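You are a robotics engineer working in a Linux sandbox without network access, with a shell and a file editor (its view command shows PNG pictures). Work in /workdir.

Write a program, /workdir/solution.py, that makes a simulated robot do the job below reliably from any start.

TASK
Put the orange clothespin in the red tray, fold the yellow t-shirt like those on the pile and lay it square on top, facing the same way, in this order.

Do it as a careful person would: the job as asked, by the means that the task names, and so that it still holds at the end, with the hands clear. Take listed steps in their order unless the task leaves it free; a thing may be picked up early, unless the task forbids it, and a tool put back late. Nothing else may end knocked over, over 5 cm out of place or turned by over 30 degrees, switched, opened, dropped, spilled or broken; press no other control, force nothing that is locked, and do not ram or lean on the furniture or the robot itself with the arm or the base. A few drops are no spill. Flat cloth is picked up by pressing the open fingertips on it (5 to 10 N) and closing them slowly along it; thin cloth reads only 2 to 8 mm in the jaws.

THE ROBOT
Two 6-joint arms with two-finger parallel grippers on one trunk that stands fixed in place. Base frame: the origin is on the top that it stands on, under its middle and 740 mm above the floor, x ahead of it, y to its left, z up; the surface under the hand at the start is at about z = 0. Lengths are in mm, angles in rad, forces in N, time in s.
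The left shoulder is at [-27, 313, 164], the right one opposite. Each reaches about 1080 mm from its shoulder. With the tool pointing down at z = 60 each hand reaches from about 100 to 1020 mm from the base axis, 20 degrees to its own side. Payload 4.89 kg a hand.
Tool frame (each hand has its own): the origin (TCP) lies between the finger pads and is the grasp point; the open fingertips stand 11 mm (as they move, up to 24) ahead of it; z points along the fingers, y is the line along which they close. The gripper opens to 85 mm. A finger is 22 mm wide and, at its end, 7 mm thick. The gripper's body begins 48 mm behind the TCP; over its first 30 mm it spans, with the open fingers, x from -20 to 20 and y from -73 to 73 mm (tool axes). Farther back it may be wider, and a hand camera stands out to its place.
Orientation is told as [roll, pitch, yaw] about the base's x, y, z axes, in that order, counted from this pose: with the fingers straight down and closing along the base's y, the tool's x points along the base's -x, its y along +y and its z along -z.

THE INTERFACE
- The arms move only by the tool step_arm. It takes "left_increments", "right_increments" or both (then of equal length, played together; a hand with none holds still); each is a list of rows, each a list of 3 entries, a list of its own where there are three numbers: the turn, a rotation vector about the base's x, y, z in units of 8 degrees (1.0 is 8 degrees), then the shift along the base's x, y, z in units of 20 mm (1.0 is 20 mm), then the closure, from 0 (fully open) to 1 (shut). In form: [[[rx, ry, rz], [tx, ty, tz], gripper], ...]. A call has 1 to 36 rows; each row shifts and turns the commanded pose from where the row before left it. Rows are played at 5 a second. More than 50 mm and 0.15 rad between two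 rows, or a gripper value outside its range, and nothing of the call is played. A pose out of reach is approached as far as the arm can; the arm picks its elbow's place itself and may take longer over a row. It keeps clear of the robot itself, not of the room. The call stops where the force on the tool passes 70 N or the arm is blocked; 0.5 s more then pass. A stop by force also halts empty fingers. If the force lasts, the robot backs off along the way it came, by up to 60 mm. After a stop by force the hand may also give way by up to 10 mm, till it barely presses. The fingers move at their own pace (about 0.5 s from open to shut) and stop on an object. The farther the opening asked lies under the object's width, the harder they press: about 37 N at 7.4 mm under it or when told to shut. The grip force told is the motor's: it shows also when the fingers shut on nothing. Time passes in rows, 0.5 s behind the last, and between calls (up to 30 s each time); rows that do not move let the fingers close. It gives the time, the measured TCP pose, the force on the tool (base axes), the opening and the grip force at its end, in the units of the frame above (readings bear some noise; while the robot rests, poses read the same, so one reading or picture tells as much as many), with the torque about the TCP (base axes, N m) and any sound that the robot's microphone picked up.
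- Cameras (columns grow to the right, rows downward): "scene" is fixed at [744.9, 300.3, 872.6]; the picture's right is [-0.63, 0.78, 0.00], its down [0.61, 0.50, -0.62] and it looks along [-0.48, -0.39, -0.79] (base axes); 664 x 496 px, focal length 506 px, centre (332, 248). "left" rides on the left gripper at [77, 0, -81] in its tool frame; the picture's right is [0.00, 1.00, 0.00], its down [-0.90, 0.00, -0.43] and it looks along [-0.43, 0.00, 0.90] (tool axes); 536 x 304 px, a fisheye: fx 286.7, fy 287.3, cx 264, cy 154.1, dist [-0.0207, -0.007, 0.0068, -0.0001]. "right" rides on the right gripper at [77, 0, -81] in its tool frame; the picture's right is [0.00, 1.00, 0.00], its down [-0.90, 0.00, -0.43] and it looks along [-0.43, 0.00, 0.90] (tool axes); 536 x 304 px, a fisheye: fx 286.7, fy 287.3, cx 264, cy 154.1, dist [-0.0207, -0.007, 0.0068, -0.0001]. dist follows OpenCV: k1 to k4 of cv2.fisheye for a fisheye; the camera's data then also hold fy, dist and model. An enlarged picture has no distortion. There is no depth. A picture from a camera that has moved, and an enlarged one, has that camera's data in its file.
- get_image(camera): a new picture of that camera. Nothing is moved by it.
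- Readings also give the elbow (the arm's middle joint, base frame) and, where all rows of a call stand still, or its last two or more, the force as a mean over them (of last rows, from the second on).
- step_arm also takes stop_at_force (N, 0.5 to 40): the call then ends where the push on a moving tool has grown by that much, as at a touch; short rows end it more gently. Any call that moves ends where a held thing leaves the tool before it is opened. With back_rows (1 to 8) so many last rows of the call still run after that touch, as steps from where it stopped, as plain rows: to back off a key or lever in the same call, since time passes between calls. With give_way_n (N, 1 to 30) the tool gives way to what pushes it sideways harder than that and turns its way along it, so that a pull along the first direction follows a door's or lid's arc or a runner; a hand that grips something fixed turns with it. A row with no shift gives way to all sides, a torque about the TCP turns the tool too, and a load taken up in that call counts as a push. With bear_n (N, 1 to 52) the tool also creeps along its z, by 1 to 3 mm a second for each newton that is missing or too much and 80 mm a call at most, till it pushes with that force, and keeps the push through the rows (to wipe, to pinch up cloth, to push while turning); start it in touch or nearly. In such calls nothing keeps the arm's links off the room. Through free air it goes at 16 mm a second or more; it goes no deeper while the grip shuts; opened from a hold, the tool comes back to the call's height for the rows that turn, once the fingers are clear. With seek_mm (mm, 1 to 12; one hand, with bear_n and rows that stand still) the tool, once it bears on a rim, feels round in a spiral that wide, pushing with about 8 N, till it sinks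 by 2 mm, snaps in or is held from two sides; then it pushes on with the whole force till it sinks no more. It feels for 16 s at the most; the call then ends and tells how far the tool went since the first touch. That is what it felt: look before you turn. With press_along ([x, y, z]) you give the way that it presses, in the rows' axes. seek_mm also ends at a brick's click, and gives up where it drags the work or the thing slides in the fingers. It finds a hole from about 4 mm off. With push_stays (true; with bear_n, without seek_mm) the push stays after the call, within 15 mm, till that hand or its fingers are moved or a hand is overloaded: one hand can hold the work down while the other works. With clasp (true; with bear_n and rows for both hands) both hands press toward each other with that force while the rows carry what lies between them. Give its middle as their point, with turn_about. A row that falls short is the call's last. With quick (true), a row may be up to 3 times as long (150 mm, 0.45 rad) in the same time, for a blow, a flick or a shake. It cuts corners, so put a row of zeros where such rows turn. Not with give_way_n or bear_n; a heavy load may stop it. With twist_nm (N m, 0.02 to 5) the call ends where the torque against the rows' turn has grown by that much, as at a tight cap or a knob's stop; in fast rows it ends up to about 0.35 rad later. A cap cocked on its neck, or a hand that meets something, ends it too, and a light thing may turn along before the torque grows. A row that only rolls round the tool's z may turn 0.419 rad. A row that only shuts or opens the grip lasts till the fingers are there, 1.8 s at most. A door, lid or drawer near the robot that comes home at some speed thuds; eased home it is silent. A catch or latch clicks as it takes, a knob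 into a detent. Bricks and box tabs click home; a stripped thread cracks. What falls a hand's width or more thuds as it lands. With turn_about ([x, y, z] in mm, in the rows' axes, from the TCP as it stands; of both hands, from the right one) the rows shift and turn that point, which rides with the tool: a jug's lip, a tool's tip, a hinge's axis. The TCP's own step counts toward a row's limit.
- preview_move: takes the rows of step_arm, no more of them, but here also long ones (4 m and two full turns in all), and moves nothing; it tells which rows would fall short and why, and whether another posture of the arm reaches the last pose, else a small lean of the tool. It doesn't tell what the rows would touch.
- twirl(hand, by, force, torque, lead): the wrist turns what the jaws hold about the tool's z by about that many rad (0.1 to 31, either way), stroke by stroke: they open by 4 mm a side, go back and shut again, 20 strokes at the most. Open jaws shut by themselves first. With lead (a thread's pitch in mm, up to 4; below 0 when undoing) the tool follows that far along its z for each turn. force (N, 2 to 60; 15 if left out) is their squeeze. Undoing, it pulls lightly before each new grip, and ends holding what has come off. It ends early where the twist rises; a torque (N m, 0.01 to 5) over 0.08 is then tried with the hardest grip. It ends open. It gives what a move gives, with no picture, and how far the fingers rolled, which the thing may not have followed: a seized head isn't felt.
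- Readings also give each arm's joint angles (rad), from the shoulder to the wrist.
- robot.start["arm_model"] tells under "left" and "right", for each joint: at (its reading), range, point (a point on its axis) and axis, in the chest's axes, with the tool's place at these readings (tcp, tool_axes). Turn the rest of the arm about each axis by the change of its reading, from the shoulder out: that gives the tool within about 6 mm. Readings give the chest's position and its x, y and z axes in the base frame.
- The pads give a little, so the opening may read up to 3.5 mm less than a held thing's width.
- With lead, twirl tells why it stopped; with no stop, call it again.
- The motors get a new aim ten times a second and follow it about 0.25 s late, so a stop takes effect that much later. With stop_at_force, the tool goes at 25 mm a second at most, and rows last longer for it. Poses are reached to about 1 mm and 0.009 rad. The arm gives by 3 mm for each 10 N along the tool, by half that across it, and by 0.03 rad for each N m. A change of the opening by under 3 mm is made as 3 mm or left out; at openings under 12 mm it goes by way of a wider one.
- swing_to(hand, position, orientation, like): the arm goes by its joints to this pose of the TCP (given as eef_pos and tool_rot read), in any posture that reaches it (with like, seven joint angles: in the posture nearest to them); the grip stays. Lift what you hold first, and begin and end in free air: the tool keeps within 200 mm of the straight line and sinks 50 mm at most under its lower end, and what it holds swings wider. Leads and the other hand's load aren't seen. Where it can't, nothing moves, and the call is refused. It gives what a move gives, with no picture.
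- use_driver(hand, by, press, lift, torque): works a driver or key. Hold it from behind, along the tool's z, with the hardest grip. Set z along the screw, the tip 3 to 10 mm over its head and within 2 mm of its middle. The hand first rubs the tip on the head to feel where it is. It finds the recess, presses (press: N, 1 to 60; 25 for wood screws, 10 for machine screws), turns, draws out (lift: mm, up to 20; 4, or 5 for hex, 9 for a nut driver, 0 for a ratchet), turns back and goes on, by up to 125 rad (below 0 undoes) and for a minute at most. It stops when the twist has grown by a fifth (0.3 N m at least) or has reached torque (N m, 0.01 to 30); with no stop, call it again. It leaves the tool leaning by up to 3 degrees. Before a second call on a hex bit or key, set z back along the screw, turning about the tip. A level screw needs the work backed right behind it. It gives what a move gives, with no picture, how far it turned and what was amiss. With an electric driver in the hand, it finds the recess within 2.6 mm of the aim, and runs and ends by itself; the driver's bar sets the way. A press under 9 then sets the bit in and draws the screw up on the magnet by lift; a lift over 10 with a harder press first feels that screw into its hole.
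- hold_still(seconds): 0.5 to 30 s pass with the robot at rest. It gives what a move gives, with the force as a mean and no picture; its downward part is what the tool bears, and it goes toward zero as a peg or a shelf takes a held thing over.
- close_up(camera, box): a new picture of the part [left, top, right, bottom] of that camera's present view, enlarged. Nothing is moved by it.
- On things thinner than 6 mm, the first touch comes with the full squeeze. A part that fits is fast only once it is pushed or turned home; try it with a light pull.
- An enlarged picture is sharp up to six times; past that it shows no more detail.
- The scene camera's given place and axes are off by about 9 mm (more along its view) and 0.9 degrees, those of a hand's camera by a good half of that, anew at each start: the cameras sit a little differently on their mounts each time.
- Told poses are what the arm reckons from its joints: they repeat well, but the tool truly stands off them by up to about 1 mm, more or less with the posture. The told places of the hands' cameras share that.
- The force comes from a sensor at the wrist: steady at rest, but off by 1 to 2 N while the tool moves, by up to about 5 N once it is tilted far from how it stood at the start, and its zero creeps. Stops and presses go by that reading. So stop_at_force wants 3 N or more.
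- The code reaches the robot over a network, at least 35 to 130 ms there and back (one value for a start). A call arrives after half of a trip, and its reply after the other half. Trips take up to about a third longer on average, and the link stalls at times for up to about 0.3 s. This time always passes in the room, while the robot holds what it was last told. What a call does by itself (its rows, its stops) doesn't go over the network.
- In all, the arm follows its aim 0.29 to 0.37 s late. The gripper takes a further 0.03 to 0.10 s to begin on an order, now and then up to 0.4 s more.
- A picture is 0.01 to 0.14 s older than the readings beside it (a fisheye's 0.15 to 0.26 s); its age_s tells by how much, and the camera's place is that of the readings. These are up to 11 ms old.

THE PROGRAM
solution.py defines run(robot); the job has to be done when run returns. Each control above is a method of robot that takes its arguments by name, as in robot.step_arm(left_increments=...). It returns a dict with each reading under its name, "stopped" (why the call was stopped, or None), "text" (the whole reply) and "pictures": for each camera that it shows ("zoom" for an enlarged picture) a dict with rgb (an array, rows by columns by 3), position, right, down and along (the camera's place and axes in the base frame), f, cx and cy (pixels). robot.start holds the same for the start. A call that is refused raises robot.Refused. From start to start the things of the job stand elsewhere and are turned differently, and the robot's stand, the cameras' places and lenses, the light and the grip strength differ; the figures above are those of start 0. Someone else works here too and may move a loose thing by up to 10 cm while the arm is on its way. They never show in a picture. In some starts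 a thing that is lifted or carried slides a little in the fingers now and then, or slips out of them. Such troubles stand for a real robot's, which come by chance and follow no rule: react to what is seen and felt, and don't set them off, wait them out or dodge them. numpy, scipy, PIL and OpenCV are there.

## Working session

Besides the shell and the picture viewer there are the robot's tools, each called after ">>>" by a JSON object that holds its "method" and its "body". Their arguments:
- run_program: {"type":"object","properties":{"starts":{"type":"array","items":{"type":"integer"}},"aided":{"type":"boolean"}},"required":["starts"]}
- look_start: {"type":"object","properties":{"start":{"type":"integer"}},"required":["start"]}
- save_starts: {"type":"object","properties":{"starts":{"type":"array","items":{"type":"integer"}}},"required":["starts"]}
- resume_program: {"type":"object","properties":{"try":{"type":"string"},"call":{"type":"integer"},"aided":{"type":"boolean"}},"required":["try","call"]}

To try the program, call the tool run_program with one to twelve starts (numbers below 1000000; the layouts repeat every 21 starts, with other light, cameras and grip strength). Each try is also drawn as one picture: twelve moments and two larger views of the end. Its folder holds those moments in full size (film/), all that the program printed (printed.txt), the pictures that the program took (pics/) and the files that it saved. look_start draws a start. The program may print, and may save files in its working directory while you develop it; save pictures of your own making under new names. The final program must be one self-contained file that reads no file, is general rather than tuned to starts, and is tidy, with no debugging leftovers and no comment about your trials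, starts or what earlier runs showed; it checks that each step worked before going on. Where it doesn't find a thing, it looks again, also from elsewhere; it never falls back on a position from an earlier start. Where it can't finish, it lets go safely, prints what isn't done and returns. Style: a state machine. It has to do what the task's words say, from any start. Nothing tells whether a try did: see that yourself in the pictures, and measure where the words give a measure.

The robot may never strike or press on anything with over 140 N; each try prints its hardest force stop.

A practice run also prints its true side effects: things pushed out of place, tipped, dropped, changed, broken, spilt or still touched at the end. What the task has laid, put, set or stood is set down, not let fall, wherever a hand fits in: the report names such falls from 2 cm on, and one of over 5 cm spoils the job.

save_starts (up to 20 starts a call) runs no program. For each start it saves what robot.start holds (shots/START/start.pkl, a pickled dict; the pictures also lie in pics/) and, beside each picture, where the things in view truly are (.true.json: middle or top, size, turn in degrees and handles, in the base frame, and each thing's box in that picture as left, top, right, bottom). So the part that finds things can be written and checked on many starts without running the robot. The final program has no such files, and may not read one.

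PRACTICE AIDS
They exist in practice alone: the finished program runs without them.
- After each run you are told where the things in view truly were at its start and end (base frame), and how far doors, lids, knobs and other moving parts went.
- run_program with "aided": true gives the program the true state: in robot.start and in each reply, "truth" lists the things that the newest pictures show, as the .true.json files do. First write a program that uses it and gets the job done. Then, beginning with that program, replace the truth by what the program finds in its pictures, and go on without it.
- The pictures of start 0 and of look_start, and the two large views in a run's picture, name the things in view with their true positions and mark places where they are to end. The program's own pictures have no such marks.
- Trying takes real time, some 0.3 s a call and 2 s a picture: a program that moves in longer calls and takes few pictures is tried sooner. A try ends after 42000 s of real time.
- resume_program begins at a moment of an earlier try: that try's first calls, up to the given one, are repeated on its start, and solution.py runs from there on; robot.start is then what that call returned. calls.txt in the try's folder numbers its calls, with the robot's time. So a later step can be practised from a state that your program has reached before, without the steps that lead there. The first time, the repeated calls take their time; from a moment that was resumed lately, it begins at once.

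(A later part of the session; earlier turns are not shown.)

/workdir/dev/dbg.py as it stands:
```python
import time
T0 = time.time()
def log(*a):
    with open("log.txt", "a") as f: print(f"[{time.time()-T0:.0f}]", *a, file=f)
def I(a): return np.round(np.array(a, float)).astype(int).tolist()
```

```bash
cd /workdir && ls && cat tools/build.sh tools/final.sh && wc -l src/*.py
```

```text
dev
pics
runs
shots
solution.py
src
start0
tools
view
#!/bin/bash
cd /workdir; cat src/p0*.py dev/dbg.py src/p[1-9]*.py "$@" > solution.py; python3 -c "exec(open('solution.py').read())"
#!/bin/bash
cd /workdir; cat src/p*.py | grep -vE '^\s*log\(' > solution.py; python3 -c "exec(open('solution.py').read())"; grep -nE '\blog\(|\bI\(' solution.py | grep -v 'np\.log'; awk 'length>120{print FILENAME": "FNR": "length}' solution.py; wc -l solution.py
  114 src/p0_head.py
  183 src/p1_arms.py
  135 src/p2_eye.py
  214 src/p3_find.py
  580 src/p4_job.py
 1226 total
```

```bash
cd /workdir && cat src/p0_head.py src/p1_arms.py
```

```text
"""Clothespin into the tray, then the t-shirt folded and laid on the pile.

Lengths are in mm and angles in rad, in the robot's base frame. On the shirt, u runs from the
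neck to the hem and v across it. The left hand's camera watches the tray, the clothespin and
the pile; the right hand's camera watches the shirt.
"""
import itertools
import math
from collections import Counter
from contextlib import suppress
from dataclasses import dataclass

import cv2
import numpy as np
from scipy.optimize import least_squares
from scipy.spatial.transform import Rotation

HANDS = ("left", "right")
SIDE = {"left": 1, "right": -1}
SHOULDER = {"left": np.array([60.0, 420.0]), "right": np.array([60.0, -420.0])}
TOOL_DOWN = np.diag([-1.0, 1.0, -1.0])
CAMERA_ON_TOOL = np.array([77.0, 0.0, -81.0])
CAMERA_PITCH = 0.4445
AHEAD, LEFTWARD = np.array([1.0, 0.0]), np.array([0.0, 1.0])
BOARD_TOP, TRAY_FLOOR, TRAY_RIM, PIN_HEIGHT = 11.0, 4.0, 41.0, 16.0


class Setback(Exception):
    """A step did not work; the job looks again and goes on from what it sees."""


# ---------------------------------------------------------------- plane geometry

def unit(v):
    return np.asarray(v, float) / np.linalg.norm(v)


def perp(v):
    return np.array([-v[1], v[0]])


def direction(a):
    return np.array([math.cos(a), math.sin(a)])


def turned(v, a):
    return v[0] * direction(a) + v[1] * perp(direction(a))


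def angle(v):
    return math.atan2(v[1], v[0])


def wrap(a):
    return (a + math.pi) % (2 * math.pi) - math.pi


def distance(a, b):
    return float(np.linalg.norm(np.asarray(a)[:2] - np.asarray(b)[:2]))


@dataclass
class Frame:
    """Axes on the table: u from the origin along `u`, v to the left of that."""
    origin: np.ndarray
    u: np.ndarray

    @property
    def v(self):
        return perp(self.u)

    def at(self, u, v=0.0):
        return self.origin + u * self.u + v * self.v

    def local(self, points):
        return (np.asarray(points) - self.origin) @ np.array([self.u, self.v]).T


@dataclass
class Box(Frame):
    """A rectangle about the origin, with its length along u."""
    length: float
    width: float

    def corners(self):
        return np.array([self.at(a * self.length / 2, b * self.width / 2)
                         for a, b in ((1, 1), (1, -1), (-1, -1), (-1, 1))])


def box_around(points, along=None):
    """The least rectangle round the points; u runs along its longer side, or nearest to `along`."""
    centre, _, degrees = cv2.minAreaRect(np.float32(points))
    ways = [direction(math.radians(degrees + 90 * k)) for k in range(4)]
    u = max(ways, key=lambda way: np.ptp(points @ way) if along is None else way @ along)
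    return Box(np.array(centre), u, np.ptp(points @ u), np.ptp(points @ perp(u)))


def area(outline):
    return cv2.contourArea(np.float32(outline))


def hull(points):
    return cv2.convexHull(np.float32(points))[:, 0]


def depth_in(outline, point):
    """How far the point lies inside the outline; negative outside."""
    return cv2.pointPolygonTest(np.float32(outline), (float(point[0]), float(point[1])), True)


def farthest(points, way):
    return points[np.argmax(points @ way)]


# ---------------------------------------------------------------- poses of a hand

def pose(xy, z, yaw, lean=(0.0, 0.0), width=0.0):
    """The point between the fingertips, the yaw, the lean (towards where the wrist is shifted)
    and the opening. Poses are interpolated as plain vectors."""
    return np.array([xy[0], xy[1], z, yaw, lean[0], lean[1], width], float)


def moved(p, xy=(0.0, 0.0), z=0.0, width=None):
    return pose(p[:2] + xy, p[2] + z, p[3], p[4:6], p[6] if width is None else width)


def turn_of(p):
    return Rotation.from_rotvec([-p[5], p[4], 0]) * Rotation.from_rotvec([0, 0, p[3]])


def axes_of(p):
    return turn_of(p).as_matrix() @ TOOL_DOWN


def tips_ahead(width):
    """How far the fingertips stand ahead of the TCP: they swing on links as they close."""
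    return 24 - 57.15 * (0.9947 - math.sqrt(1 - (width / 114.3 - 0.103) ** 2))


def tcp_of(p):
    return p[:3] - tips_ahead(p[6]) * axes_of(p)[:, 2]


def resting(p, z):
    """The pose, at the height where the lowest corner of a fingertip is at z."""
    slope = np.abs(axes_of(p)[2])
    return moved(p, z=z - p[2] + 11 * slope[0] + (p[6] / 2 + 7) * slope[1])


def backed(p, way):
    """The pose drawn back along the fingers."""
    back = -way * axes_of(p)[:, 2]
    return moved(p, back[:2], back[2])


def heading(hand, xy):
    """The way the arm points with its wrist over xy; the wrist turns half a turn either way of it."""
    way = np.asarray(xy)[:2] - SHOULDER[hand]
    return angle(way) + SIDE[hand] * math.asin(min(1.0, 133 / np.linalg.norm(way)))


def yaw_closing(hand, xy, closing):
    """Of the two yaws that close the fingers along this line, the one nearer the arm's heading."""
    middle = heading(hand, xy)
    return middle + wrap(2 * (angle(closing) - math.pi / 2 - middle)) / 2


def view_pose(target, height, yaw=0.0, tilt=0.0):
    """The open hand with its camera aimed at the target, `tilt` off the vertical."""
    p = pose((0, 0), 0, yaw, (CAMERA_PITCH - tilt) * direction(yaw), 85)
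    eye = np.asarray(target)[:2] - height * math.tan(tilt) * direction(yaw)
    p[:3] = [*eye, height] - axes_of(p) @ (CAMERA_ON_TOOL - [0, 0, tips_ahead(85)])
    return p


def pinch_path(inner, outward, width, yaw, thickness, roll=(0.0, 0.0)):
    """Poses that close the jaws over an edge: one finger stays on the cloth at `inner`, the other
    slides in along the table from `width` farther out."""
    path = []
    for opening in np.linspace(width, 0, math.ceil(width / 9.5) + 1):
        pitch = min(0.4, math.asin(thickness / max(opening, 12)))
        middle = inner + outward * (0.12 * (width - opening) + opening / 2 * math.cos(pitch))
        path.append(resting(pose(middle, 0, yaw, pitch * outward + roll, opening), -2.0))
    return path


def both(make):
    """{hand: make(hand, side)}, where side is 1 for the left hand and -1 for the right."""
    return {hand: make(hand, SIDE[hand]) for hand in HANDS}


def in_turn(*stations):
    """Paths of both hands through these pairs of poses."""
    return both(lambda hand, _: [station[hand] for station in stations])


# ---------------------------------------------------------------- the arms

class Arms:
    """Moves the hands along paths ({hand: [poses]}) and keeps track of where they were sent."""

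    def __init__(self, robot):
        self.robot, self.readings = robot, dict(robot.start)
        self.at = both(lambda hand, _: self.measured(hand, min(85.0, self.opening(hand))))

    def opening(self, hand):
        return self.readings[hand + "_grip_width"]

    def squeeze(self, hand):
        return self.readings[hand + "_finger_force"]

    def holds(self, hand):
        """Whether the shut jaws have anything between them."""
        return self.opening(hand) >= 0.8

    def measured(self, hand, width):
        turn = Rotation.from_euler("xyz", self.readings[hand + "_tool_rot"])
        up = turn.apply([0, 0, 1])
        lean = up[:2] / np.sinc(math.acos(min(1.0, up[2])) / math.pi)
        yaw = (Rotation.from_rotvec([lean[1], -lean[0], 0]) * turn).as_rotvec()[2]
        joints = self.readings[hand + "_joint angles"]
        unwound = SIDE[hand] * (joints[6] - joints[0])
        p = pose((0, 0), 0, unwound + wrap(yaw - unwound), lean, width)
        p[:3] = self.readings[hand + "_eef_pos"] + tips_ahead(width) * axes_of(p)[:, 2]
        return p

    def rows(self, paths, step, turn):
        """Rows of at most `step` mm and `turn` rad, equally many for each hand."""
        def row(a, b):
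            return [((turn_of(b) * turn_of(a).inv()).as_rotvec() / math.radians(8)).tolist(),
                    ((tcp_of(b) - tcp_of(a)) / 20).tolist(), float(np.clip(1 - b[6] / 85, 0, 1))]

        def size(r):
            return max(np.linalg.norm(r[0]) * math.radians(8) / turn, np.linalg.norm(r[1]) * 20 / step)

        rows = {hand: [] for hand in paths}
        for leg in zip(*[zip([self.at[hand]] + path, path) for hand, path in paths.items()]):
            count, excess = 0, 1.1
            while excess > 1:
                count = max(count + 1, math.ceil(count * excess))
                stations = [np.linspace(a, b, count + 1) for a, b in leg]
                parts = [[row(a, b) for a, b in zip(s, s[1:])] for s in stations]
                excess = max(size(r) for part in parts for r in part)
            for hand, part in zip(paths, parts):
                rows[hand] += part
        return rows

    def play(self, paths, step, turn=0.145, **options):
        """Plays the paths; returns why they were cut short, or None."""
        rows, trouble = self.rows(paths, step, turn), None
        for first in range(0, len(next(iter(rows.values()))), 36):
            part = {hand + "_increments": rows[hand][first:first + 36] for hand in paths}
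            reply = self.robot.step_arm(**part, **options)
            self.readings.update(reply)
            trouble = reply["stopped"] or ("out of reach" if "out of reach" in reply["text"] else None)
            if trouble:
                break
        reached = {hand: self.measured(hand, path[-1][6]) for hand, path in paths.items()}
        lag = max(np.linalg.norm(reached[hand][:3] - path[-1][:3]) for hand, path in paths.items())
        log("LAG", round(lag, 1), trouble, {h: ((reached[h] - p[-1])[:3].round().tolist(), I(p[-1][:3])) for h, p in paths.items()}, [l[:300] for l in reply["text"].split("\n") if "reach" in l]) if lag > 5 or trouble else None
        trouble = trouble or ("out of reach" if lag > 15 else None)
        self.at.update(reached if trouble else {hand: path[-1] for hand, path in paths.items()})
        return trouble

    def move(self, paths, step=48.0):
        trouble = self.play(paths, step)
        if trouble:
            raise Setback(f"a move was cut short ({trouble})")

    def travel(self, paths):
        """A fast move through free air that ends at rest."""
        trouble = self.play({hand: path + [path[-1]] * 3 for hand, path in paths.items()}, 95, 0.3, quick=True)
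        for hand in paths:
            self.at[hand] = self.measured(hand, self.at[hand][6])
        if trouble:
            raise Setback(f"a move was cut short ({trouble})")

    def touch(self, hand, depth):
        """Lowers the hand gently till it meets something; tells whether it did."""
        return self.play({hand: [moved(self.at[hand], z=-depth)]}, 2.0, stop_at_force=4) is not None

    def first_in_reach(self, choices):
        """The first of these paths that the arms can follow."""
        for paths in choices:
            ever_longer = (self.rows(paths, 40 * k, 0.15 * k) for k in range(1, 20))
            rows = next(rows for rows in ever_longer if all(len(part) <= 36 for part in rows.values()))
            reply = self.robot.preview_move(**{hand + "_increments": rows[hand] for hand in paths})
            if "fall short" not in reply["text"]:
                return paths
        raise Setback("no posture reaches there")

    def picture(self, hand, half=150):
        reply = self.robot.close_up(camera=hand, box=[264 - half, 154 - half, 264 + half, 154 + half])
        self.readings.update(reply)
        return reply["pictures"]["zoom"]
```

```bash
cd /workdir && cat src/p4_job.py
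```

```text
# ---------------------------------------------------------------- the job

OUTLOOKS = {
    "left": [view_pose(spot, 520) for spot in ((280, 220), (450, 150), (450, 380), (330, 20))],
    "right": [view_pose(spot, 560) for spot in ((520, -420), (500, -150), (330, -450), (450, 0))],
}
CALIBRATION_VIEWS = ((450, 0.0, 0.0), (340, 1.45, 0.44), (320, -0.25, 0.1), (340, -1.6, 0.44))
PILE_APPROACH = view_pose((230, 200), 470, -2.3)
PILE_VIEWS = [view_pose(spot, 470, -math.pi) for spot in ((60, 200), (0, 170), (150, 170))]
REST = {"left": pose((480, 380), 300, 0, width=85), "right": pose((500, -430), 330, 0, width=85)}
PARKED = (pose((540, -220), 400, 0, width=62), pose((500, -100), 470, 0, (-0.5, 0), 62))
LANDING = ((280, -11, 238), (224, -11, 223), (209, -11, 203), (29, -2, 53), (0, -1, 34))  # u, v, z from the set-down
PAT = ((-20, -1, 60), (-20, -1, 24))
TOLERANCE = 25.0
STEPS = ("put the clothespin in the tray", "fold the t-shirt", "lay it square on the pile")
AFTER_SETBACK = {"place_pin": "check_pin", "carry": "pick_up", "lay_on_pile": "check_pile"}


class Job:
    """The state machine. Each state looks, checks what the last one left, acts and names the next."""

    def __init__(self, robot):
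        self.arms = Arms(robot)
        self.mount = both(lambda *_: np.zeros(6))
        self.grey = both(lambda *_: np.zeros(2))
        self.done = [False] * len(STEPS)
        self.table_edge = self.board = self.tray = self.pile = self.pile_level = None
        self.pin = self.pin_hang = None
        self.shirt_at = self.hem_way = self.body = self.length = None
        self.folded = self.spacing = self.landing = None
        self.looked_twice = False

    def run(self):
        state, visits = "look_around", Counter()
        while state != "end" and visits[state] < 7 and sum(visits.values()) < 45:
            visits[state] += 1
            try:
                state = getattr(self, state)()
            except (Setback, self.arms.robot.Refused) as trouble:
                print(f"{state}: {trouble}")
                log("SETBACK", state, trouble)
                self.let_go()
                state = AFTER_SETBACK.get(state, state)
        self.let_go()
        undone = [step for step, done in zip(STEPS, self.done) if not done]
        print("Not done: " + ", ".join(undone) if undone else "Done.")

    # ------------------------------------------------------------ shared moves

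    def view(self, hand):
        return View(self.arms.picture(hand), self.mount[hand], self.grey[hand])

    def raised(self, height):
        """Both hands where they are, but no lower than this."""
        return both(lambda hand, _: moved(self.arms.at[hand], z=max(0.0, height - self.arms.at[hand][2])))

    def search(self, hand, name, find, poses):
        """Looks from one pose after another till `find` finds the thing; gives it and the view."""
        for p in poses:
            with suppress(Setback):
                self.arms.travel({hand: [p]})
            view = self.view(hand)
            thing = find(view)
            if thing is not None:
                return thing, view
        raise Setback(f"the {name} is not in sight")

    def search_shirt(self, hand, poses, level=4.0):
        return self.search(hand, "t-shirt", lambda view: find_shirt(view, self.table_edge, level), poses)

    def survey(self, height, yaw, level=4.0, tilt=0.12):
        """The shirt's outline from above, with the left hand out of the way."""
        overhead = view_pose(self.shirt_at, height, yaw, tilt)
        with suppress(Setback):
            self.arms.travel(in_turn(self.raised(140), {"left": REST["left"], "right": overhead}))
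        outline, view = self.search_shirt("right", [overhead] + OUTLOOKS["right"], level)
        self.shirt_at = box_around(outline).origin
        return outline, view

    def pinch(self, grips, outline, level=4.0, follow=True):
        """Pinches the cloth along these paths, after a close look at each spot."""
        arms = self.arms
        arms.travel({hand: [backed(path[0], 110)] for hand, path in grips.items()})
        drifts = {hand: drift(self.view(hand), outline, path[0][:2], level) for hand, path in grips.items()}
        log("drift", [(hand, I(grips[hand][0][:2]), shift, round(fit, 2)) for hand, (shift, fit) in drifts.items()])
        in_place = all(fit > 0.6 and np.abs(shift).max() < 19 for shift, fit in drifts.values())
        self.looked_twice = not in_place and not self.looked_twice
        if self.looked_twice:
            raise Setback("the t-shirt is not where it was")
        aimed = {hand: [moved(p, drifts[hand][0] * (follow and in_place)) for p in grips[hand]] for hand in grips}
        count = max(map(len, aimed.values())) + 1
        arms.move({hand: [backed(path[0], way) for way in (42, 14, 5, 0)] + (path + [path[-1]] * count)[:count]
                   for hand, path in aimed.items()}, 42)
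        self.check_hold(grips)
        self.firm_up(grips)

    def firm_up(self, hands):
        """Jaws that first met the cloth wide open hold it weakly; closed anew from close by, they hold it hard."""
        arms = self.arms
        for _ in range(2):
            slack = [hand for hand in hands if arms.squeeze(hand) < 15]
            if slack:
                arms.move({hand: [moved(arms.at[hand], width=w) for w in (max(6.5, arms.opening(hand) + 1), 0, 0)]
                           for hand in slack})
                log("firmed", slack)
                self.check_hold(slack)

    def check_hold(self, hands):
        log("hold", [(h, self.arms.opening(h), self.arms.squeeze(h), I(self.arms.readings[h + "_wrist_force"])) for h in hands])
        for hand in hands:
            if not self.arms.holds(hand):
                raise Setback(f"the {hand} hand holds no cloth")

    def release(self, hands, away, width=28):
        """Opens the jaws and draws them off the cloth's edge along `away`."""
        steps = ((0.25, 2, width - 2), (0.28, 3, width), (0.8, 18, width), (1.1, 50, width))
        self.arms.move({hand: [moved(self.arms.at[hand], share * away, z, opening) for share, z, opening in steps]
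                        for hand in hands}, 40)

    def let_go(self):
        """Sets down whatever the hands hold, opens them and lifts them clear."""
        arms = self.arms
        shut = [hand for hand in HANDS if arms.at[hand][6] < 5]
        loaded = [hand for hand in shut if arms.holds(hand)]
        with suppress(Setback, arms.robot.Refused):
            if loaded:
                arms.play({hand: [moved(arms.at[hand], z=min(0.0, 90 - arms.at[hand][2]))] for hand in shut}, 40)
            for hand in loaded:
                if arms.at[hand][2] > 12:
                    arms.touch(hand, arms.at[hand][2] - 10)
            if shut:
                arms.play({hand: [moved(arms.at[hand], z=z, width=32) for z in (2, 4)] for hand in shut}, 40)
            arms.play(in_turn(self.raised(150)), 20, stop_at_force=15)

    # ------------------------------------------------------------ getting to know the table

    def look_around(self):
        arms = self.arms
        arms.travel(both(lambda hand, _: [moved(arms.at[hand], z=60), OUTLOOKS[hand][0]]))
        first = both(lambda hand, _: arms.picture(hand))
        self.grey = both(lambda hand, _: table_tint([first[hand]]))
        self.table_edge = find_table_edge(View(first["right"]))
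        self.tray, _ = self.search("left", "tray", find_tray, OUTLOOKS["left"])
        heap, _ = self.search_shirt("right", OUTLOOKS["right"])
        self.shirt_at = box_around(heap).origin
        pictures = self.calibrate_cameras({"left": self.tray.origin, "right": self.shirt_at})
        self.table_edge = find_table_edge(View(first["right"], self.mount["right"]))
        rough, view = self.look_at_pile(50)
        views = [view] + [View(p, self.mount["left"], self.grey["left"]) for p in pictures["left"]]
        self.pile_level = level_of(views, "blue", rough.origin)
        self.pile = find_pile(view, self.pile_level) or rough
        log("edge", self.table_edge, "pile", self.pile_level, I(self.pile.origin), round(math.degrees(angle(self.pile.u)), 1), I([self.pile.length, self.pile.width]))
        return "pick_pin"

    def calibrate_cameras(self, spots):
        """Each hand's camera looks at one spot from several sides; gives the pictures."""
        spots = {hand: np.maximum(spot, (290, -600)) for hand, spot in spots.items()}
        pictures = both(lambda *_: [])
        for station in CALIBRATION_VIEWS:
            with suppress(Setback):
                self.arms.travel(both(lambda hand, _: [view_pose(spots[hand], *station)]))
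            for hand in HANDS:
                pictures[hand].append(self.arms.picture(hand))
        for hand in HANDS:
            self.grey[hand] = table_tint(pictures[hand])
            self.mount[hand], support = calibrate(pictures[hand], spots[hand])
            log("mount", hand, self.mount[hand].round(4).tolist(), support, self.grey[hand].round(2))
            if support < 40:
                raise Setback(f"the {hand} camera's views do not agree")
        return pictures

    def look_at_pile(self, level):
        self.arms.travel(in_turn(self.raised(260), {"left": PILE_APPROACH, "right": REST["right"]}))
        found = self.search("left", "pile", lambda view: find_pile(view, level), PILE_VIEWS)
        self.arms.travel({"left": [PILE_APPROACH]})
        return found

    # ------------------------------------------------------------ the clothespin

    def look_at_tray(self):
        overhead = view_pose(np.maximum(self.tray.origin, (280, -100)), 420)
        self.tray, view = self.search("left", "tray", find_tray, [overhead] + OUTLOOKS["left"])
        board = find_board(view)
        self.board = self.pile.corners() if board is None else board
        return view

    def over_board(self, points):
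        return any(depth_in(self.board, point) > -2 for point in points)

    def pin_grip(self, pin):
        """Poses that come down astride the pin, leaning off the arm's base so that reach is to spare."""
        outward = unit(pin.origin - SHOULDER["left"])
        along, across = (way * np.sign(outward @ way) for way in (pin.u, pin.v))
        yaw = yaw_closing("left", pin.origin, pin.v)
        other = yaw - math.copysign(math.pi, yaw - heading("left", pin.origin))
        leans = sorted(itertools.product((0, 0.25, 0.42, 0.58), (0, 0.14, 0.28)), key=lambda ab: ab[0] + 2 * ab[1])
        grips = [resting(pose(pin.origin, 0, y, a * along + b * across, 30), 2) for a, b in leans for y in (yaw, other)]
        choices = ({"left": [backed(p, 170), backed(p, 85), p, moved(p, -9 * outward, -5)]} for p in grips)
        return self.arms.first_in_reach(choices)["left"][:3]

    def hover_over_pin(self):
        """Follows the pin till a close look finds it under the hand; gives it, the grip and the ground's height."""
        pin = find_pin(self.look_at_tray()) or self.search("left", "clothespin", find_pin, OUTLOOKS["left"])[0]
        for attempt in range(4):
            high, hover, grip = self.pin_grip(pin)
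            self.arms.travel({"left": [hover] if attempt else [high, hover]})
            ground = [BOARD_TOP * self.over_board([pin.at(u)]) for u in (-30, 0, 30)]
            aim, pin = pin, find_pin(self.view("left"), np.mean(ground) + PIN_HEIGHT - 3)
            if pin is None:
                raise Setback("the clothespin is not where it was")
            log("pin", I(pin.origin), round(math.degrees(angle(pin.u))), I([pin.length, pin.width]), "lean", grip[3:6].round(2), ground)
            if distance(pin.origin, aim.origin) < 7 and abs(pin.u @ aim.v) < 0.1:
                break
        return pin, moved(grip, pin.origin - grip[:2]), ground[1]

    def pick_pin(self):
        """Takes the pin across its middle. One that lies along the board's edge is first drawn clear of it."""
        arms = self.arms
        pin, grip, ground = self.hover_over_pin()
        fingers = {side: [pin.at(u, side * v) for u in (-11, 11) for v in (7, 22)] for side in (1, -1)}
        on_board = [side for side in (1, -1) if self.over_board(fingers[side])]
        grip = resting(grip, BOARD_TOP + 1.5 if on_board else 2.0)
        arms.move({"left": [moved(grip, z=55), moved(grip, z=30)]}, 30)
        if arms.touch("left", 30):
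            arms.move({"left": [moved(arms.at["left"], z=2)]})
            if arms.at["left"][2] > grip[2] + 12:
                raise Setback("the fingers met something above the clothespin")
        down = arms.at["left"]
        arms.move({"left": [moved(down, width=w) for w in (20, 10, 0, 0)]})
        log("gripped", arms.opening("left"), I(arms.at["left"][:3]), on_board, I(arms.readings["left_wrist_force"]))
        if len(on_board) == 1 and all(depth_in(self.board, pin.at(u)) < 2 for u in (-33, 0, 33)):
            arms.move({"left": [moved(down, -25 * on_board[0] * pin.v, 1, 0)]}, 20)
            self.open_and_rise()
            return "pick_pin"
        self.pin, self.pin_hang = pin, down[2] - ground
        arms.move({"left": [moved(down, z=TRAY_RIM + 18 - ground, width=0)]}, 20)
        if arms.opening("left") < 5:
            raise Setback("the clothespin is not in the hand")
        return "place_pin"

    def open_and_rise(self):
        down = self.arms.at["left"]
        self.arms.move({"left": [moved(down, width=w) for w in (20, 26, 26)] + [moved(down, z=70, width=26)]}, 25)

    def bring_over_tray(self):
        """Brings the held pin over the middle of the tray, along one of its diagonals."""
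        held, pin, tray = self.arms.at["left"], self.pin, self.tray

        def spun(turn):
            spot = tray.origin - turned(pin.origin - held[:2], turn)
            return pose(spot, held[2], held[3] + turn, turned(held[4:6], turn))

        turns = [wrap(angle(a * tray.u + b * tray.v) - angle(pin.u)) for a in (1, -1) for b in (0.85, -0.85)]
        choices = ({"left": [p, moved(p, z=-45)]} for p in map(spun, sorted(turns, key=abs)))
        goal = self.arms.first_in_reach(choices)["left"][0]
        self.arms.move({"left": [goal] * 3}, 30)
        self.pin = Frame(tray.origin, turned(pin.u, goal[3] - held[3]))
        return goal

    def place_pin(self):
        """Sets the pin down once a look shows that it still hangs over the middle of the tray."""
        arms = self.arms
        above = self.bring_over_tray()
        view = self.view("left")
        if arms.opening("left") < 5:
            raise Setback("the clothespin slipped out")
        pin, tray = find_pin(view, above[2] - self.pin_hang + PIN_HEIGHT - 3), find_tray(view)
        log("over tray", I(above[:3]), pin and (I(pin.origin), I([pin.length, pin.width])), tray and (I(tray.origin), I([tray.length, tray.width])), I(self.tray.origin), arms.opening("left"))
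        if pin is not None:
            self.pin.origin = pin.origin
        if tray is None:
            ahead = direction(above[3])
            higher = [pose(above[:2] + 40 * ahead, 200, above[3], 0.3 * ahead)]
< truncated lines 274-306 >
...n [resting(pose(spots[hand], 0, angle(across) - math.pi, lean * across, width), -1.5)
                    for width in np.linspace(widths[hand], 0, 5)]

        right = grip("right", -0.2, 0)
        hover = backed(right[0], 110)
        lift = (0.35 * (480 - spots["left"][0]), 0)

        def plan(waiting, tilt, pull, twist):
            left = grip("left", 0.35, twist)
            holding = moved(left[-1], pull * direction(0.4), 12)
            holding[4] += tilt
            approach = [pose((420, 100), 300, -1.2, width=62), moved(backed(left[0], 110), (60, 120), 80)]
            overhead = moved(hover, z=waiting[2] - hover[2])
            return {"left": approach + [backed(left[0], 110), left[0]] + [holding] * 3 + [moved(holding, lift, 48)],
                    "right": [waiting] * 5 + [overhead, right[0], moved(right[-1], lift, 60)]}

        ways = [(hover, 0, 0, 0)] + [(parked, 0.45, pull, twist) for twist in (0, -0.45)
                                     for parked in PARKED for pull in (0, 35, 70, 105)]
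        plans = [plan(*way) for way in ways]
        paths = arms.first_in_reach(plans)
        twist = next(way[-1] for way, candidate in zip(ways, plans) if candidate is paths)
        log("cuffs", I(list(spots.values())), "choice", [p is paths for p in plans].index(True))
        arms.travel({hand: path[:3] for hand, path in paths.items()})
        self.pinch({"left": grip("left", 0.35, twist)}, outline, 12, follow=False)
        arms.move({hand: path[4:6] for hand, path in paths.items()})
        self.pinch({"right": right}, outline, 12, follow=False)
        arms.move({hand: path[-1:] for hand, path in paths.items()})

    def spread(self):
        """Hangs the shirt up by its cuffs and draws it over the table, so that the hem lies open."""
        arms = self.arms
        outline, _ = self.survey(450, 0, 8, 0)
        if self.hem_way is None:
            self.take_ends(outline, find_cuffs(outline) or find_ends(outline, -AHEAD))
        else:
            self.take_ends(outline, find_ends(outline, self.hem_way))
        far = min(670, self.table_edge - 38)
        near = max(290, far - 345)
        middle = min(-170, self.clutter()[:, 1].min() - 240)
        self.shirt_at, self.hem_way = np.array([far - 140, middle]), -AHEAD

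        def stretched(x, z, half, lean=(0.0, 0.45)):
            return both(lambda _, side: pose((x, middle + side * half), z, -math.pi / 2, (lean[0], side * lean[1])))

        arms.move(in_turn(stretched(460, 400, min(200, distance(*arms.at.values()) / 2))))
        self.check_hold(HANDS)
        arms.play(in_turn(stretched(460, 400, 300)), 5, stop_at_force=4)
        self.check_hold(HANDS)
        half = distance(*arms.at.values()) / 2 - 20
        log("half", half)
        arms.move(in_turn(stretched(near + 55, 390, half), stretched(near, 310, half),
                          stretched(far, 15, half, (-0.3, 0.35))))
        self.check_hold(HANDS)
        steps = ((0, 0, 0), (0, 0, 1), (0, 18, 25), (-40, 35, 70))
        arms.move(both(lambda hand, side: [moved(arms.at[hand], (x, side * y), z, 38) for x, y, z in steps]))
        return "lay_flat"

    def lay_flat(self):
        """Hangs the shirt up by its hem and draws it out flat, its front to the table."""
        arms = self.arms
        outline, _ = self.survey(560, max(0.0, angle(self.hem_way * np.sign(self.hem_way[0]))))
        hem = find_hem(outline, self.hem_way)
        if hem is None:
            print("lay_flat: the hem does not lie open")
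            return "spread"
        across = unit(hem["left"] - hem["right"])
        forward = -perp(across)
        outward = forward * np.sign(forward @ self.hem_way)
        inner = both(lambda hand, side: hem[hand] - 23 * outward - side * 12 * across)
        self.pinch(both(lambda hand, _: pinch_path(inner[hand], outward, 38, angle(across) - math.pi, 1.0)), outline)
        held = Frame((arms.at["left"][:2] + arms.at["right"][:2]) / 2, forward)
        half = distance(*arms.at.values()) / 2 + 2
        place = place_to_fold(self.table_edge, self.clutter())
        log("place", I(place.origin), round(math.degrees(angle(place.u))), "hem", I(list(hem.values())))

        def stretched(frame, u, z, lean):
            yaw = angle(frame.u) - math.pi / 2
            return both(lambda _, side: pose(frame.at(u, side * half), z, yaw, lean * frame.u))

        hanging = Frame(np.array([330.0, min(-165.0, held.origin[1])]), forward)
        arms.move(in_turn(stretched(held, 0, 80, 0), stretched(hanging, 0, 465, 0.2)), 40)
        self.check_hold(HANDS)
        arms.move(in_turn(stretched(place, -105, 465, 0.5)), 25)
        way = ((-70, 415, 0.5), (383, 35, 0.2), (408, 13, 0.1))
        arms.move(in_turn(*[stretched(place, *station) for station in way]), 40)
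        self.release(HANDS, 20 * place.u, 30)
        self.shirt_at, self.hem_way = place.at(215), place.u
        return "check_flat"

    def check_flat(self):
        outline, view = self.survey(580, angle(self.hem_way))
        found = flat_axes(outline, self.hem_way)
        if found is None or lies_face_up(view, found[0]):
            print("check_flat: the t-shirt does not lie flat on its front")
            return "lay_flat"
        self.body, self.length = found
        log("flat", I(self.body.origin), round(math.degrees(angle(self.body.u))), round(self.length))
        return "fold_side"

    # ------------------------------------------------------------ folding

    def crease(self, side):
        """The line on which a side is folded in. The two close in towards the hem, because narrow flaps
        spring open when the shirt hangs; both start a little to the left, as the first fold pulls to the right."""
        shoulder = self.body.at(0, 6 + side * (self.pile.width / 2 - 3))
        hem = self.body.at(self.length, side * (self.pile.width / 2 - 15))
        return Frame(shoulder, unit(hem - shoulder))

    def flap_grips(self, outline, side):
        """Pinches for what lies beyond this side's crease: the hem's corner and the sleeve."""
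        crease = self.crease(side)
        out, local = side * crease.v, crease.local(outline) * (1, side)
        corner = farthest(local, np.array([0.6, 1]))
        flaps = {"left": (corner[0] - 20, corner[1], 30, 1.0), "right": (100, edges_at(local, 100)[1], 38, 2.0)}
        log("side", side, I(corner), I(flaps["right"][1]))
        grips = {}
        for hand, (u, reach, depth, thickness) in flaps.items():
            if reach > 28:
                depth = min(depth, reach - 10)
                inner = crease.at(u, side * (reach - depth))
                grips[hand] = pinch_path(inner, out, depth + 13, yaw_closing(hand, inner, out), thickness)
        return grips

    def fold_side(self):
        """Folds in whatever lies beyond the creases, one side at a time."""
        arms, body = self.arms, self.body
        outline, _ = self.survey(560, angle(body.u))
        if min(depth_in(outline, body.at(u, v)) for u in (45, self.length - 35) for v in (-40, 40)) < 0:
            print("fold_side: the t-shirt no longer lies as it was laid")
            return "check_flat"
        for side in (1, -1):
            grips = self.flap_grips(outline, side)
            if grips:
                break
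        else:
            return "fold_in_half"
        self.pinch(grips, outline)
        crease = self.crease(side)
        out = side * crease.v

        def arc(start):
            radius = (start[:2] - crease.origin) @ out - 3
            return [pose(start[:2] - radius * (1 - math.cos(math.pi * t)) * out,
                         3 + 0.88 * radius * math.sin(math.pi * t) + 9 * t, start[3],
                         (1 - t) * start[4:6] - 0.3 * t * out)
                    for t in np.linspace(0, 1, 11)[1:]]

        arms.move({hand: arc(arms.at[hand]) for hand in grips})
        log("folded", [arms.opening(h) for h in grips])
        self.release(grips, -35 * out)
        return "fold_side"

    def pinch_end(self, shirt, outline, depth, thickness, roll, abreast=False):
        """Pinches both corners of the folded shirt's far end; `abreast`, on one line square to its sides."""
        local = shirt.local(outline)
        sides = edges_at(local, shirt.length / 2 - 35)
        v = both(lambda _, side: np.mean(sides) + side * max(52, np.ptp(sides) / 2 - 22))
        u = both(lambda hand, _: local[np.abs(local[:, 1] - v[hand]) < 11, 0].max(initial=0) - depth)
        if abreast:
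            u = dict.fromkeys(HANDS, (u["left"] + u["right"]) / 2)

        def grip(hand, side):
            yaw = angle(shirt.u) - side * math.pi / 2
            return pinch_path(shirt.at(u[hand], v[hand]), shirt.u, depth + 15, yaw, thickness, side * roll * shirt.v)

        self.pinch(both(grip), outline, 2 * thickness)

    def fold_in_half(self):
        """Folds the hem up to the shoulders."""
        arms = self.arms
        outline, _ = self.survey(520, angle(self.body.u), 6)
        strip = folded_box(outline, self.body.u)
        log("strip", I(self.body.local(strip.origin)), I([strip.length, strip.width]), round(area(outline) / strip.length / strip.width, 2))
        if is_folded(outline, strip, self.pile):
            return "pick_up"
        if strip.length < self.pile.length + 60 or strip.width > self.pile.width + TOLERANCE:
            print("fold_in_half: the sides are not folded in")
            return "fold_side"
        self.pinch_end(strip, outline, 24, 2.0, 0.18)
        hem_at = np.clip(2 * self.pile.length + 24 - strip.length, 15, 35)

        def arc(hand, side):
            start = arms.at[hand]
            radius = (strip.local(start[:2])[0] + strip.length / 2 - hem_at - 33) / 2
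            return [pose(start[:2] - radius * (1 - math.cos(math.pi * t)) * strip.u,
                         5 + 0.85 * radius * math.sin(math.pi * t) + 18 * t, start[3],
                         (0.1 - 0.35 * t) * strip.u + (0.18 + 0.12 * t) * side * strip.v)
                    for t in np.linspace(0, 1, 14)[1:]]

        arms.move(both(arc))
        log("halved", [arms.opening(h) for h in HANDS])
        self.release(HANDS, -24 * strip.u)
        self.shirt_at = strip.at(115 - strip.length / 2)
        return "pick_up"

    # ------------------------------------------------------------ onto the pile

    def holding(self, frame, station, leans=((0, 0.11), (0, -0.11))):
        """Both hands at the shirt's fold, about this u, v and z; each leans along u and v."""
        u, v, z = station
        return both(lambda hand, side: pose(frame.at(u, v + self.spacing[hand]), z, angle(frame.u) - side * math.pi / 2,
                                            np.array(leans[side < 0]) @ [frame.u, frame.v]))

    def pick_up(self):
        """Lifts the folded shirt by its fold, so that it hangs collar down."""
        self.pile, _ = self.look_at_pile(self.pile_level)
        arms = self.arms
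        outline, _ = self.survey(420, angle(self.body.u), 14)
        shirt = folded_box(outline, self.body.u)
        log("package", I([shirt.length, shirt.width]), round(area(outline) / shirt.length / shirt.width, 2))
        self.done[1] = is_folded(outline, shirt, self.pile)
        if not self.done[1]:
            print("pick_up: the t-shirt is not folded in half")
            return "fold_in_half"
        self.pinch_end(shirt, outline, 40, 6.0, 0.09, abreast=True)
        grips = both(lambda hand, _: shirt.local(arms.at[hand][:2]))
        self.folded, self.spacing = shirt, both(lambda hand, side: grips[hand][1] + side)
        fold = (grips["left"][0] + grips["right"][0]) / 2
        way = ((fold - 30, 0, 90), (fold - 110, 0, 200), (fold - 120, 0, 280))
        arms.move(in_turn(*[self.holding(shirt, station) for station in way]), 45)
        self.check_hold(HANDS)
        return "carry"

    def carry(self):
        """Brings the shirt to the pile's front. The wrists lean apart: the left keeps off its own shoulder,
        and the right leans the more, the farther back it has to reach past the mast."""
        arms, pile = self.arms, self.pile
        rear = Frame(pile.at(38 - self.folded.length / 2), pile.u)
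        least = np.clip(0.36 - 0.0038 * rear.origin[0], 0.25, 0.62)
        leans = itertools.product(((least, 0), (least + 0.15, 0), (least, 0.15), (least + 0.1, 0.28)),
                                  ((-0.45, -0.3), (-0.55, -0.3), (-0.5, -0.4)))
        way = np.array(LANDING + PAT) + (0, 0, self.pile_level)
        self.landing = arms.first_in_reach(in_turn(*[self.holding(rear, station, (left, right)) for station in way])
                                           for right, left in leans)
        log("leans", [pile.local(pile.origin + self.landing[h][0][4:6]).round(2) for h in HANDS])
        over_table = self.raised(380)
        arms.move({hand: path[:2] for hand, path in self.landing.items()}, 40)
        if not all(map(arms.holds, HANDS)):
            arms.move(in_turn(self.raised(380), over_table))
            raise Setback("the t-shirt slipped out of a hand")
        return "lay_on_pile"

    def lay_on_pile(self):
        """Lays the shirt down collar first, which turns it face up, and pats the pinched fold flat."""
        arms = self.arms
        arms.move({hand: path[2:len(LANDING)] for hand, path in self.landing.items()}, 25)
        log("placed", [arms.opening(h) for h in HANDS])
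        self.release(HANDS, -24 * self.pile.u, 32)
        above, pressed = (both(lambda hand, _: self.landing[hand][k]) for k in (-2, -1))
        arms.move(in_turn(above, above, above))
        arms.play(in_turn(pressed), 4, stop_at_force=5)
        log("patted", [I(arms.at[h][:3]) for h in HANDS], [I(arms.readings[h + "_wrist_force"]) for h in HANDS])
        arms.move(in_turn(above))
        return "check_pile"

    def check_pile(self):
        """The left arm stays turned away from here on: facing ahead, its shoulder overhangs the pile."""
        arms, pile = self.arms, self.pile
        risen = self.raised(220)
        with suppress(Setback):
            arms.travel(in_turn(risen, {"left": risen["left"], "right": moved(risen["right"], (200, -120), 40)}))
        tray_views = [view_pose(self.tray.origin, 450, math.pi / 2, tilt) for tilt in (0.3, 0.1)]
        self.tray, view = self.search("right", "tray", find_tray, tray_views)
        self.done[0] = pin_lies_in(view, self.tray)
        arms.travel({"right": [REST["right"]]})
        outline, _ = self.search_shirt("left", PILE_VIEWS, self.pile_level + 32)
        shirt = folded_box(outline, pile.u)
        log("on pile", I(pile.local(shirt.origin)), round(math.degrees(angle(shirt.u) - angle(pile.u)), 1), I([shirt.length, shirt.width]), I(pile.local(outline).min(0)), I(pile.local(outline).max(0)))
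        self.done[1] = max(abs(shirt.length - pile.length), abs(shirt.width - pile.width)) < TOLERANCE
        self.done[2] = np.abs(pile.local(shirt.corners()) - pile.local(pile.corners())).max() < TOLERANCE
        return "end"


def run(robot):
    Job(robot).run()
```

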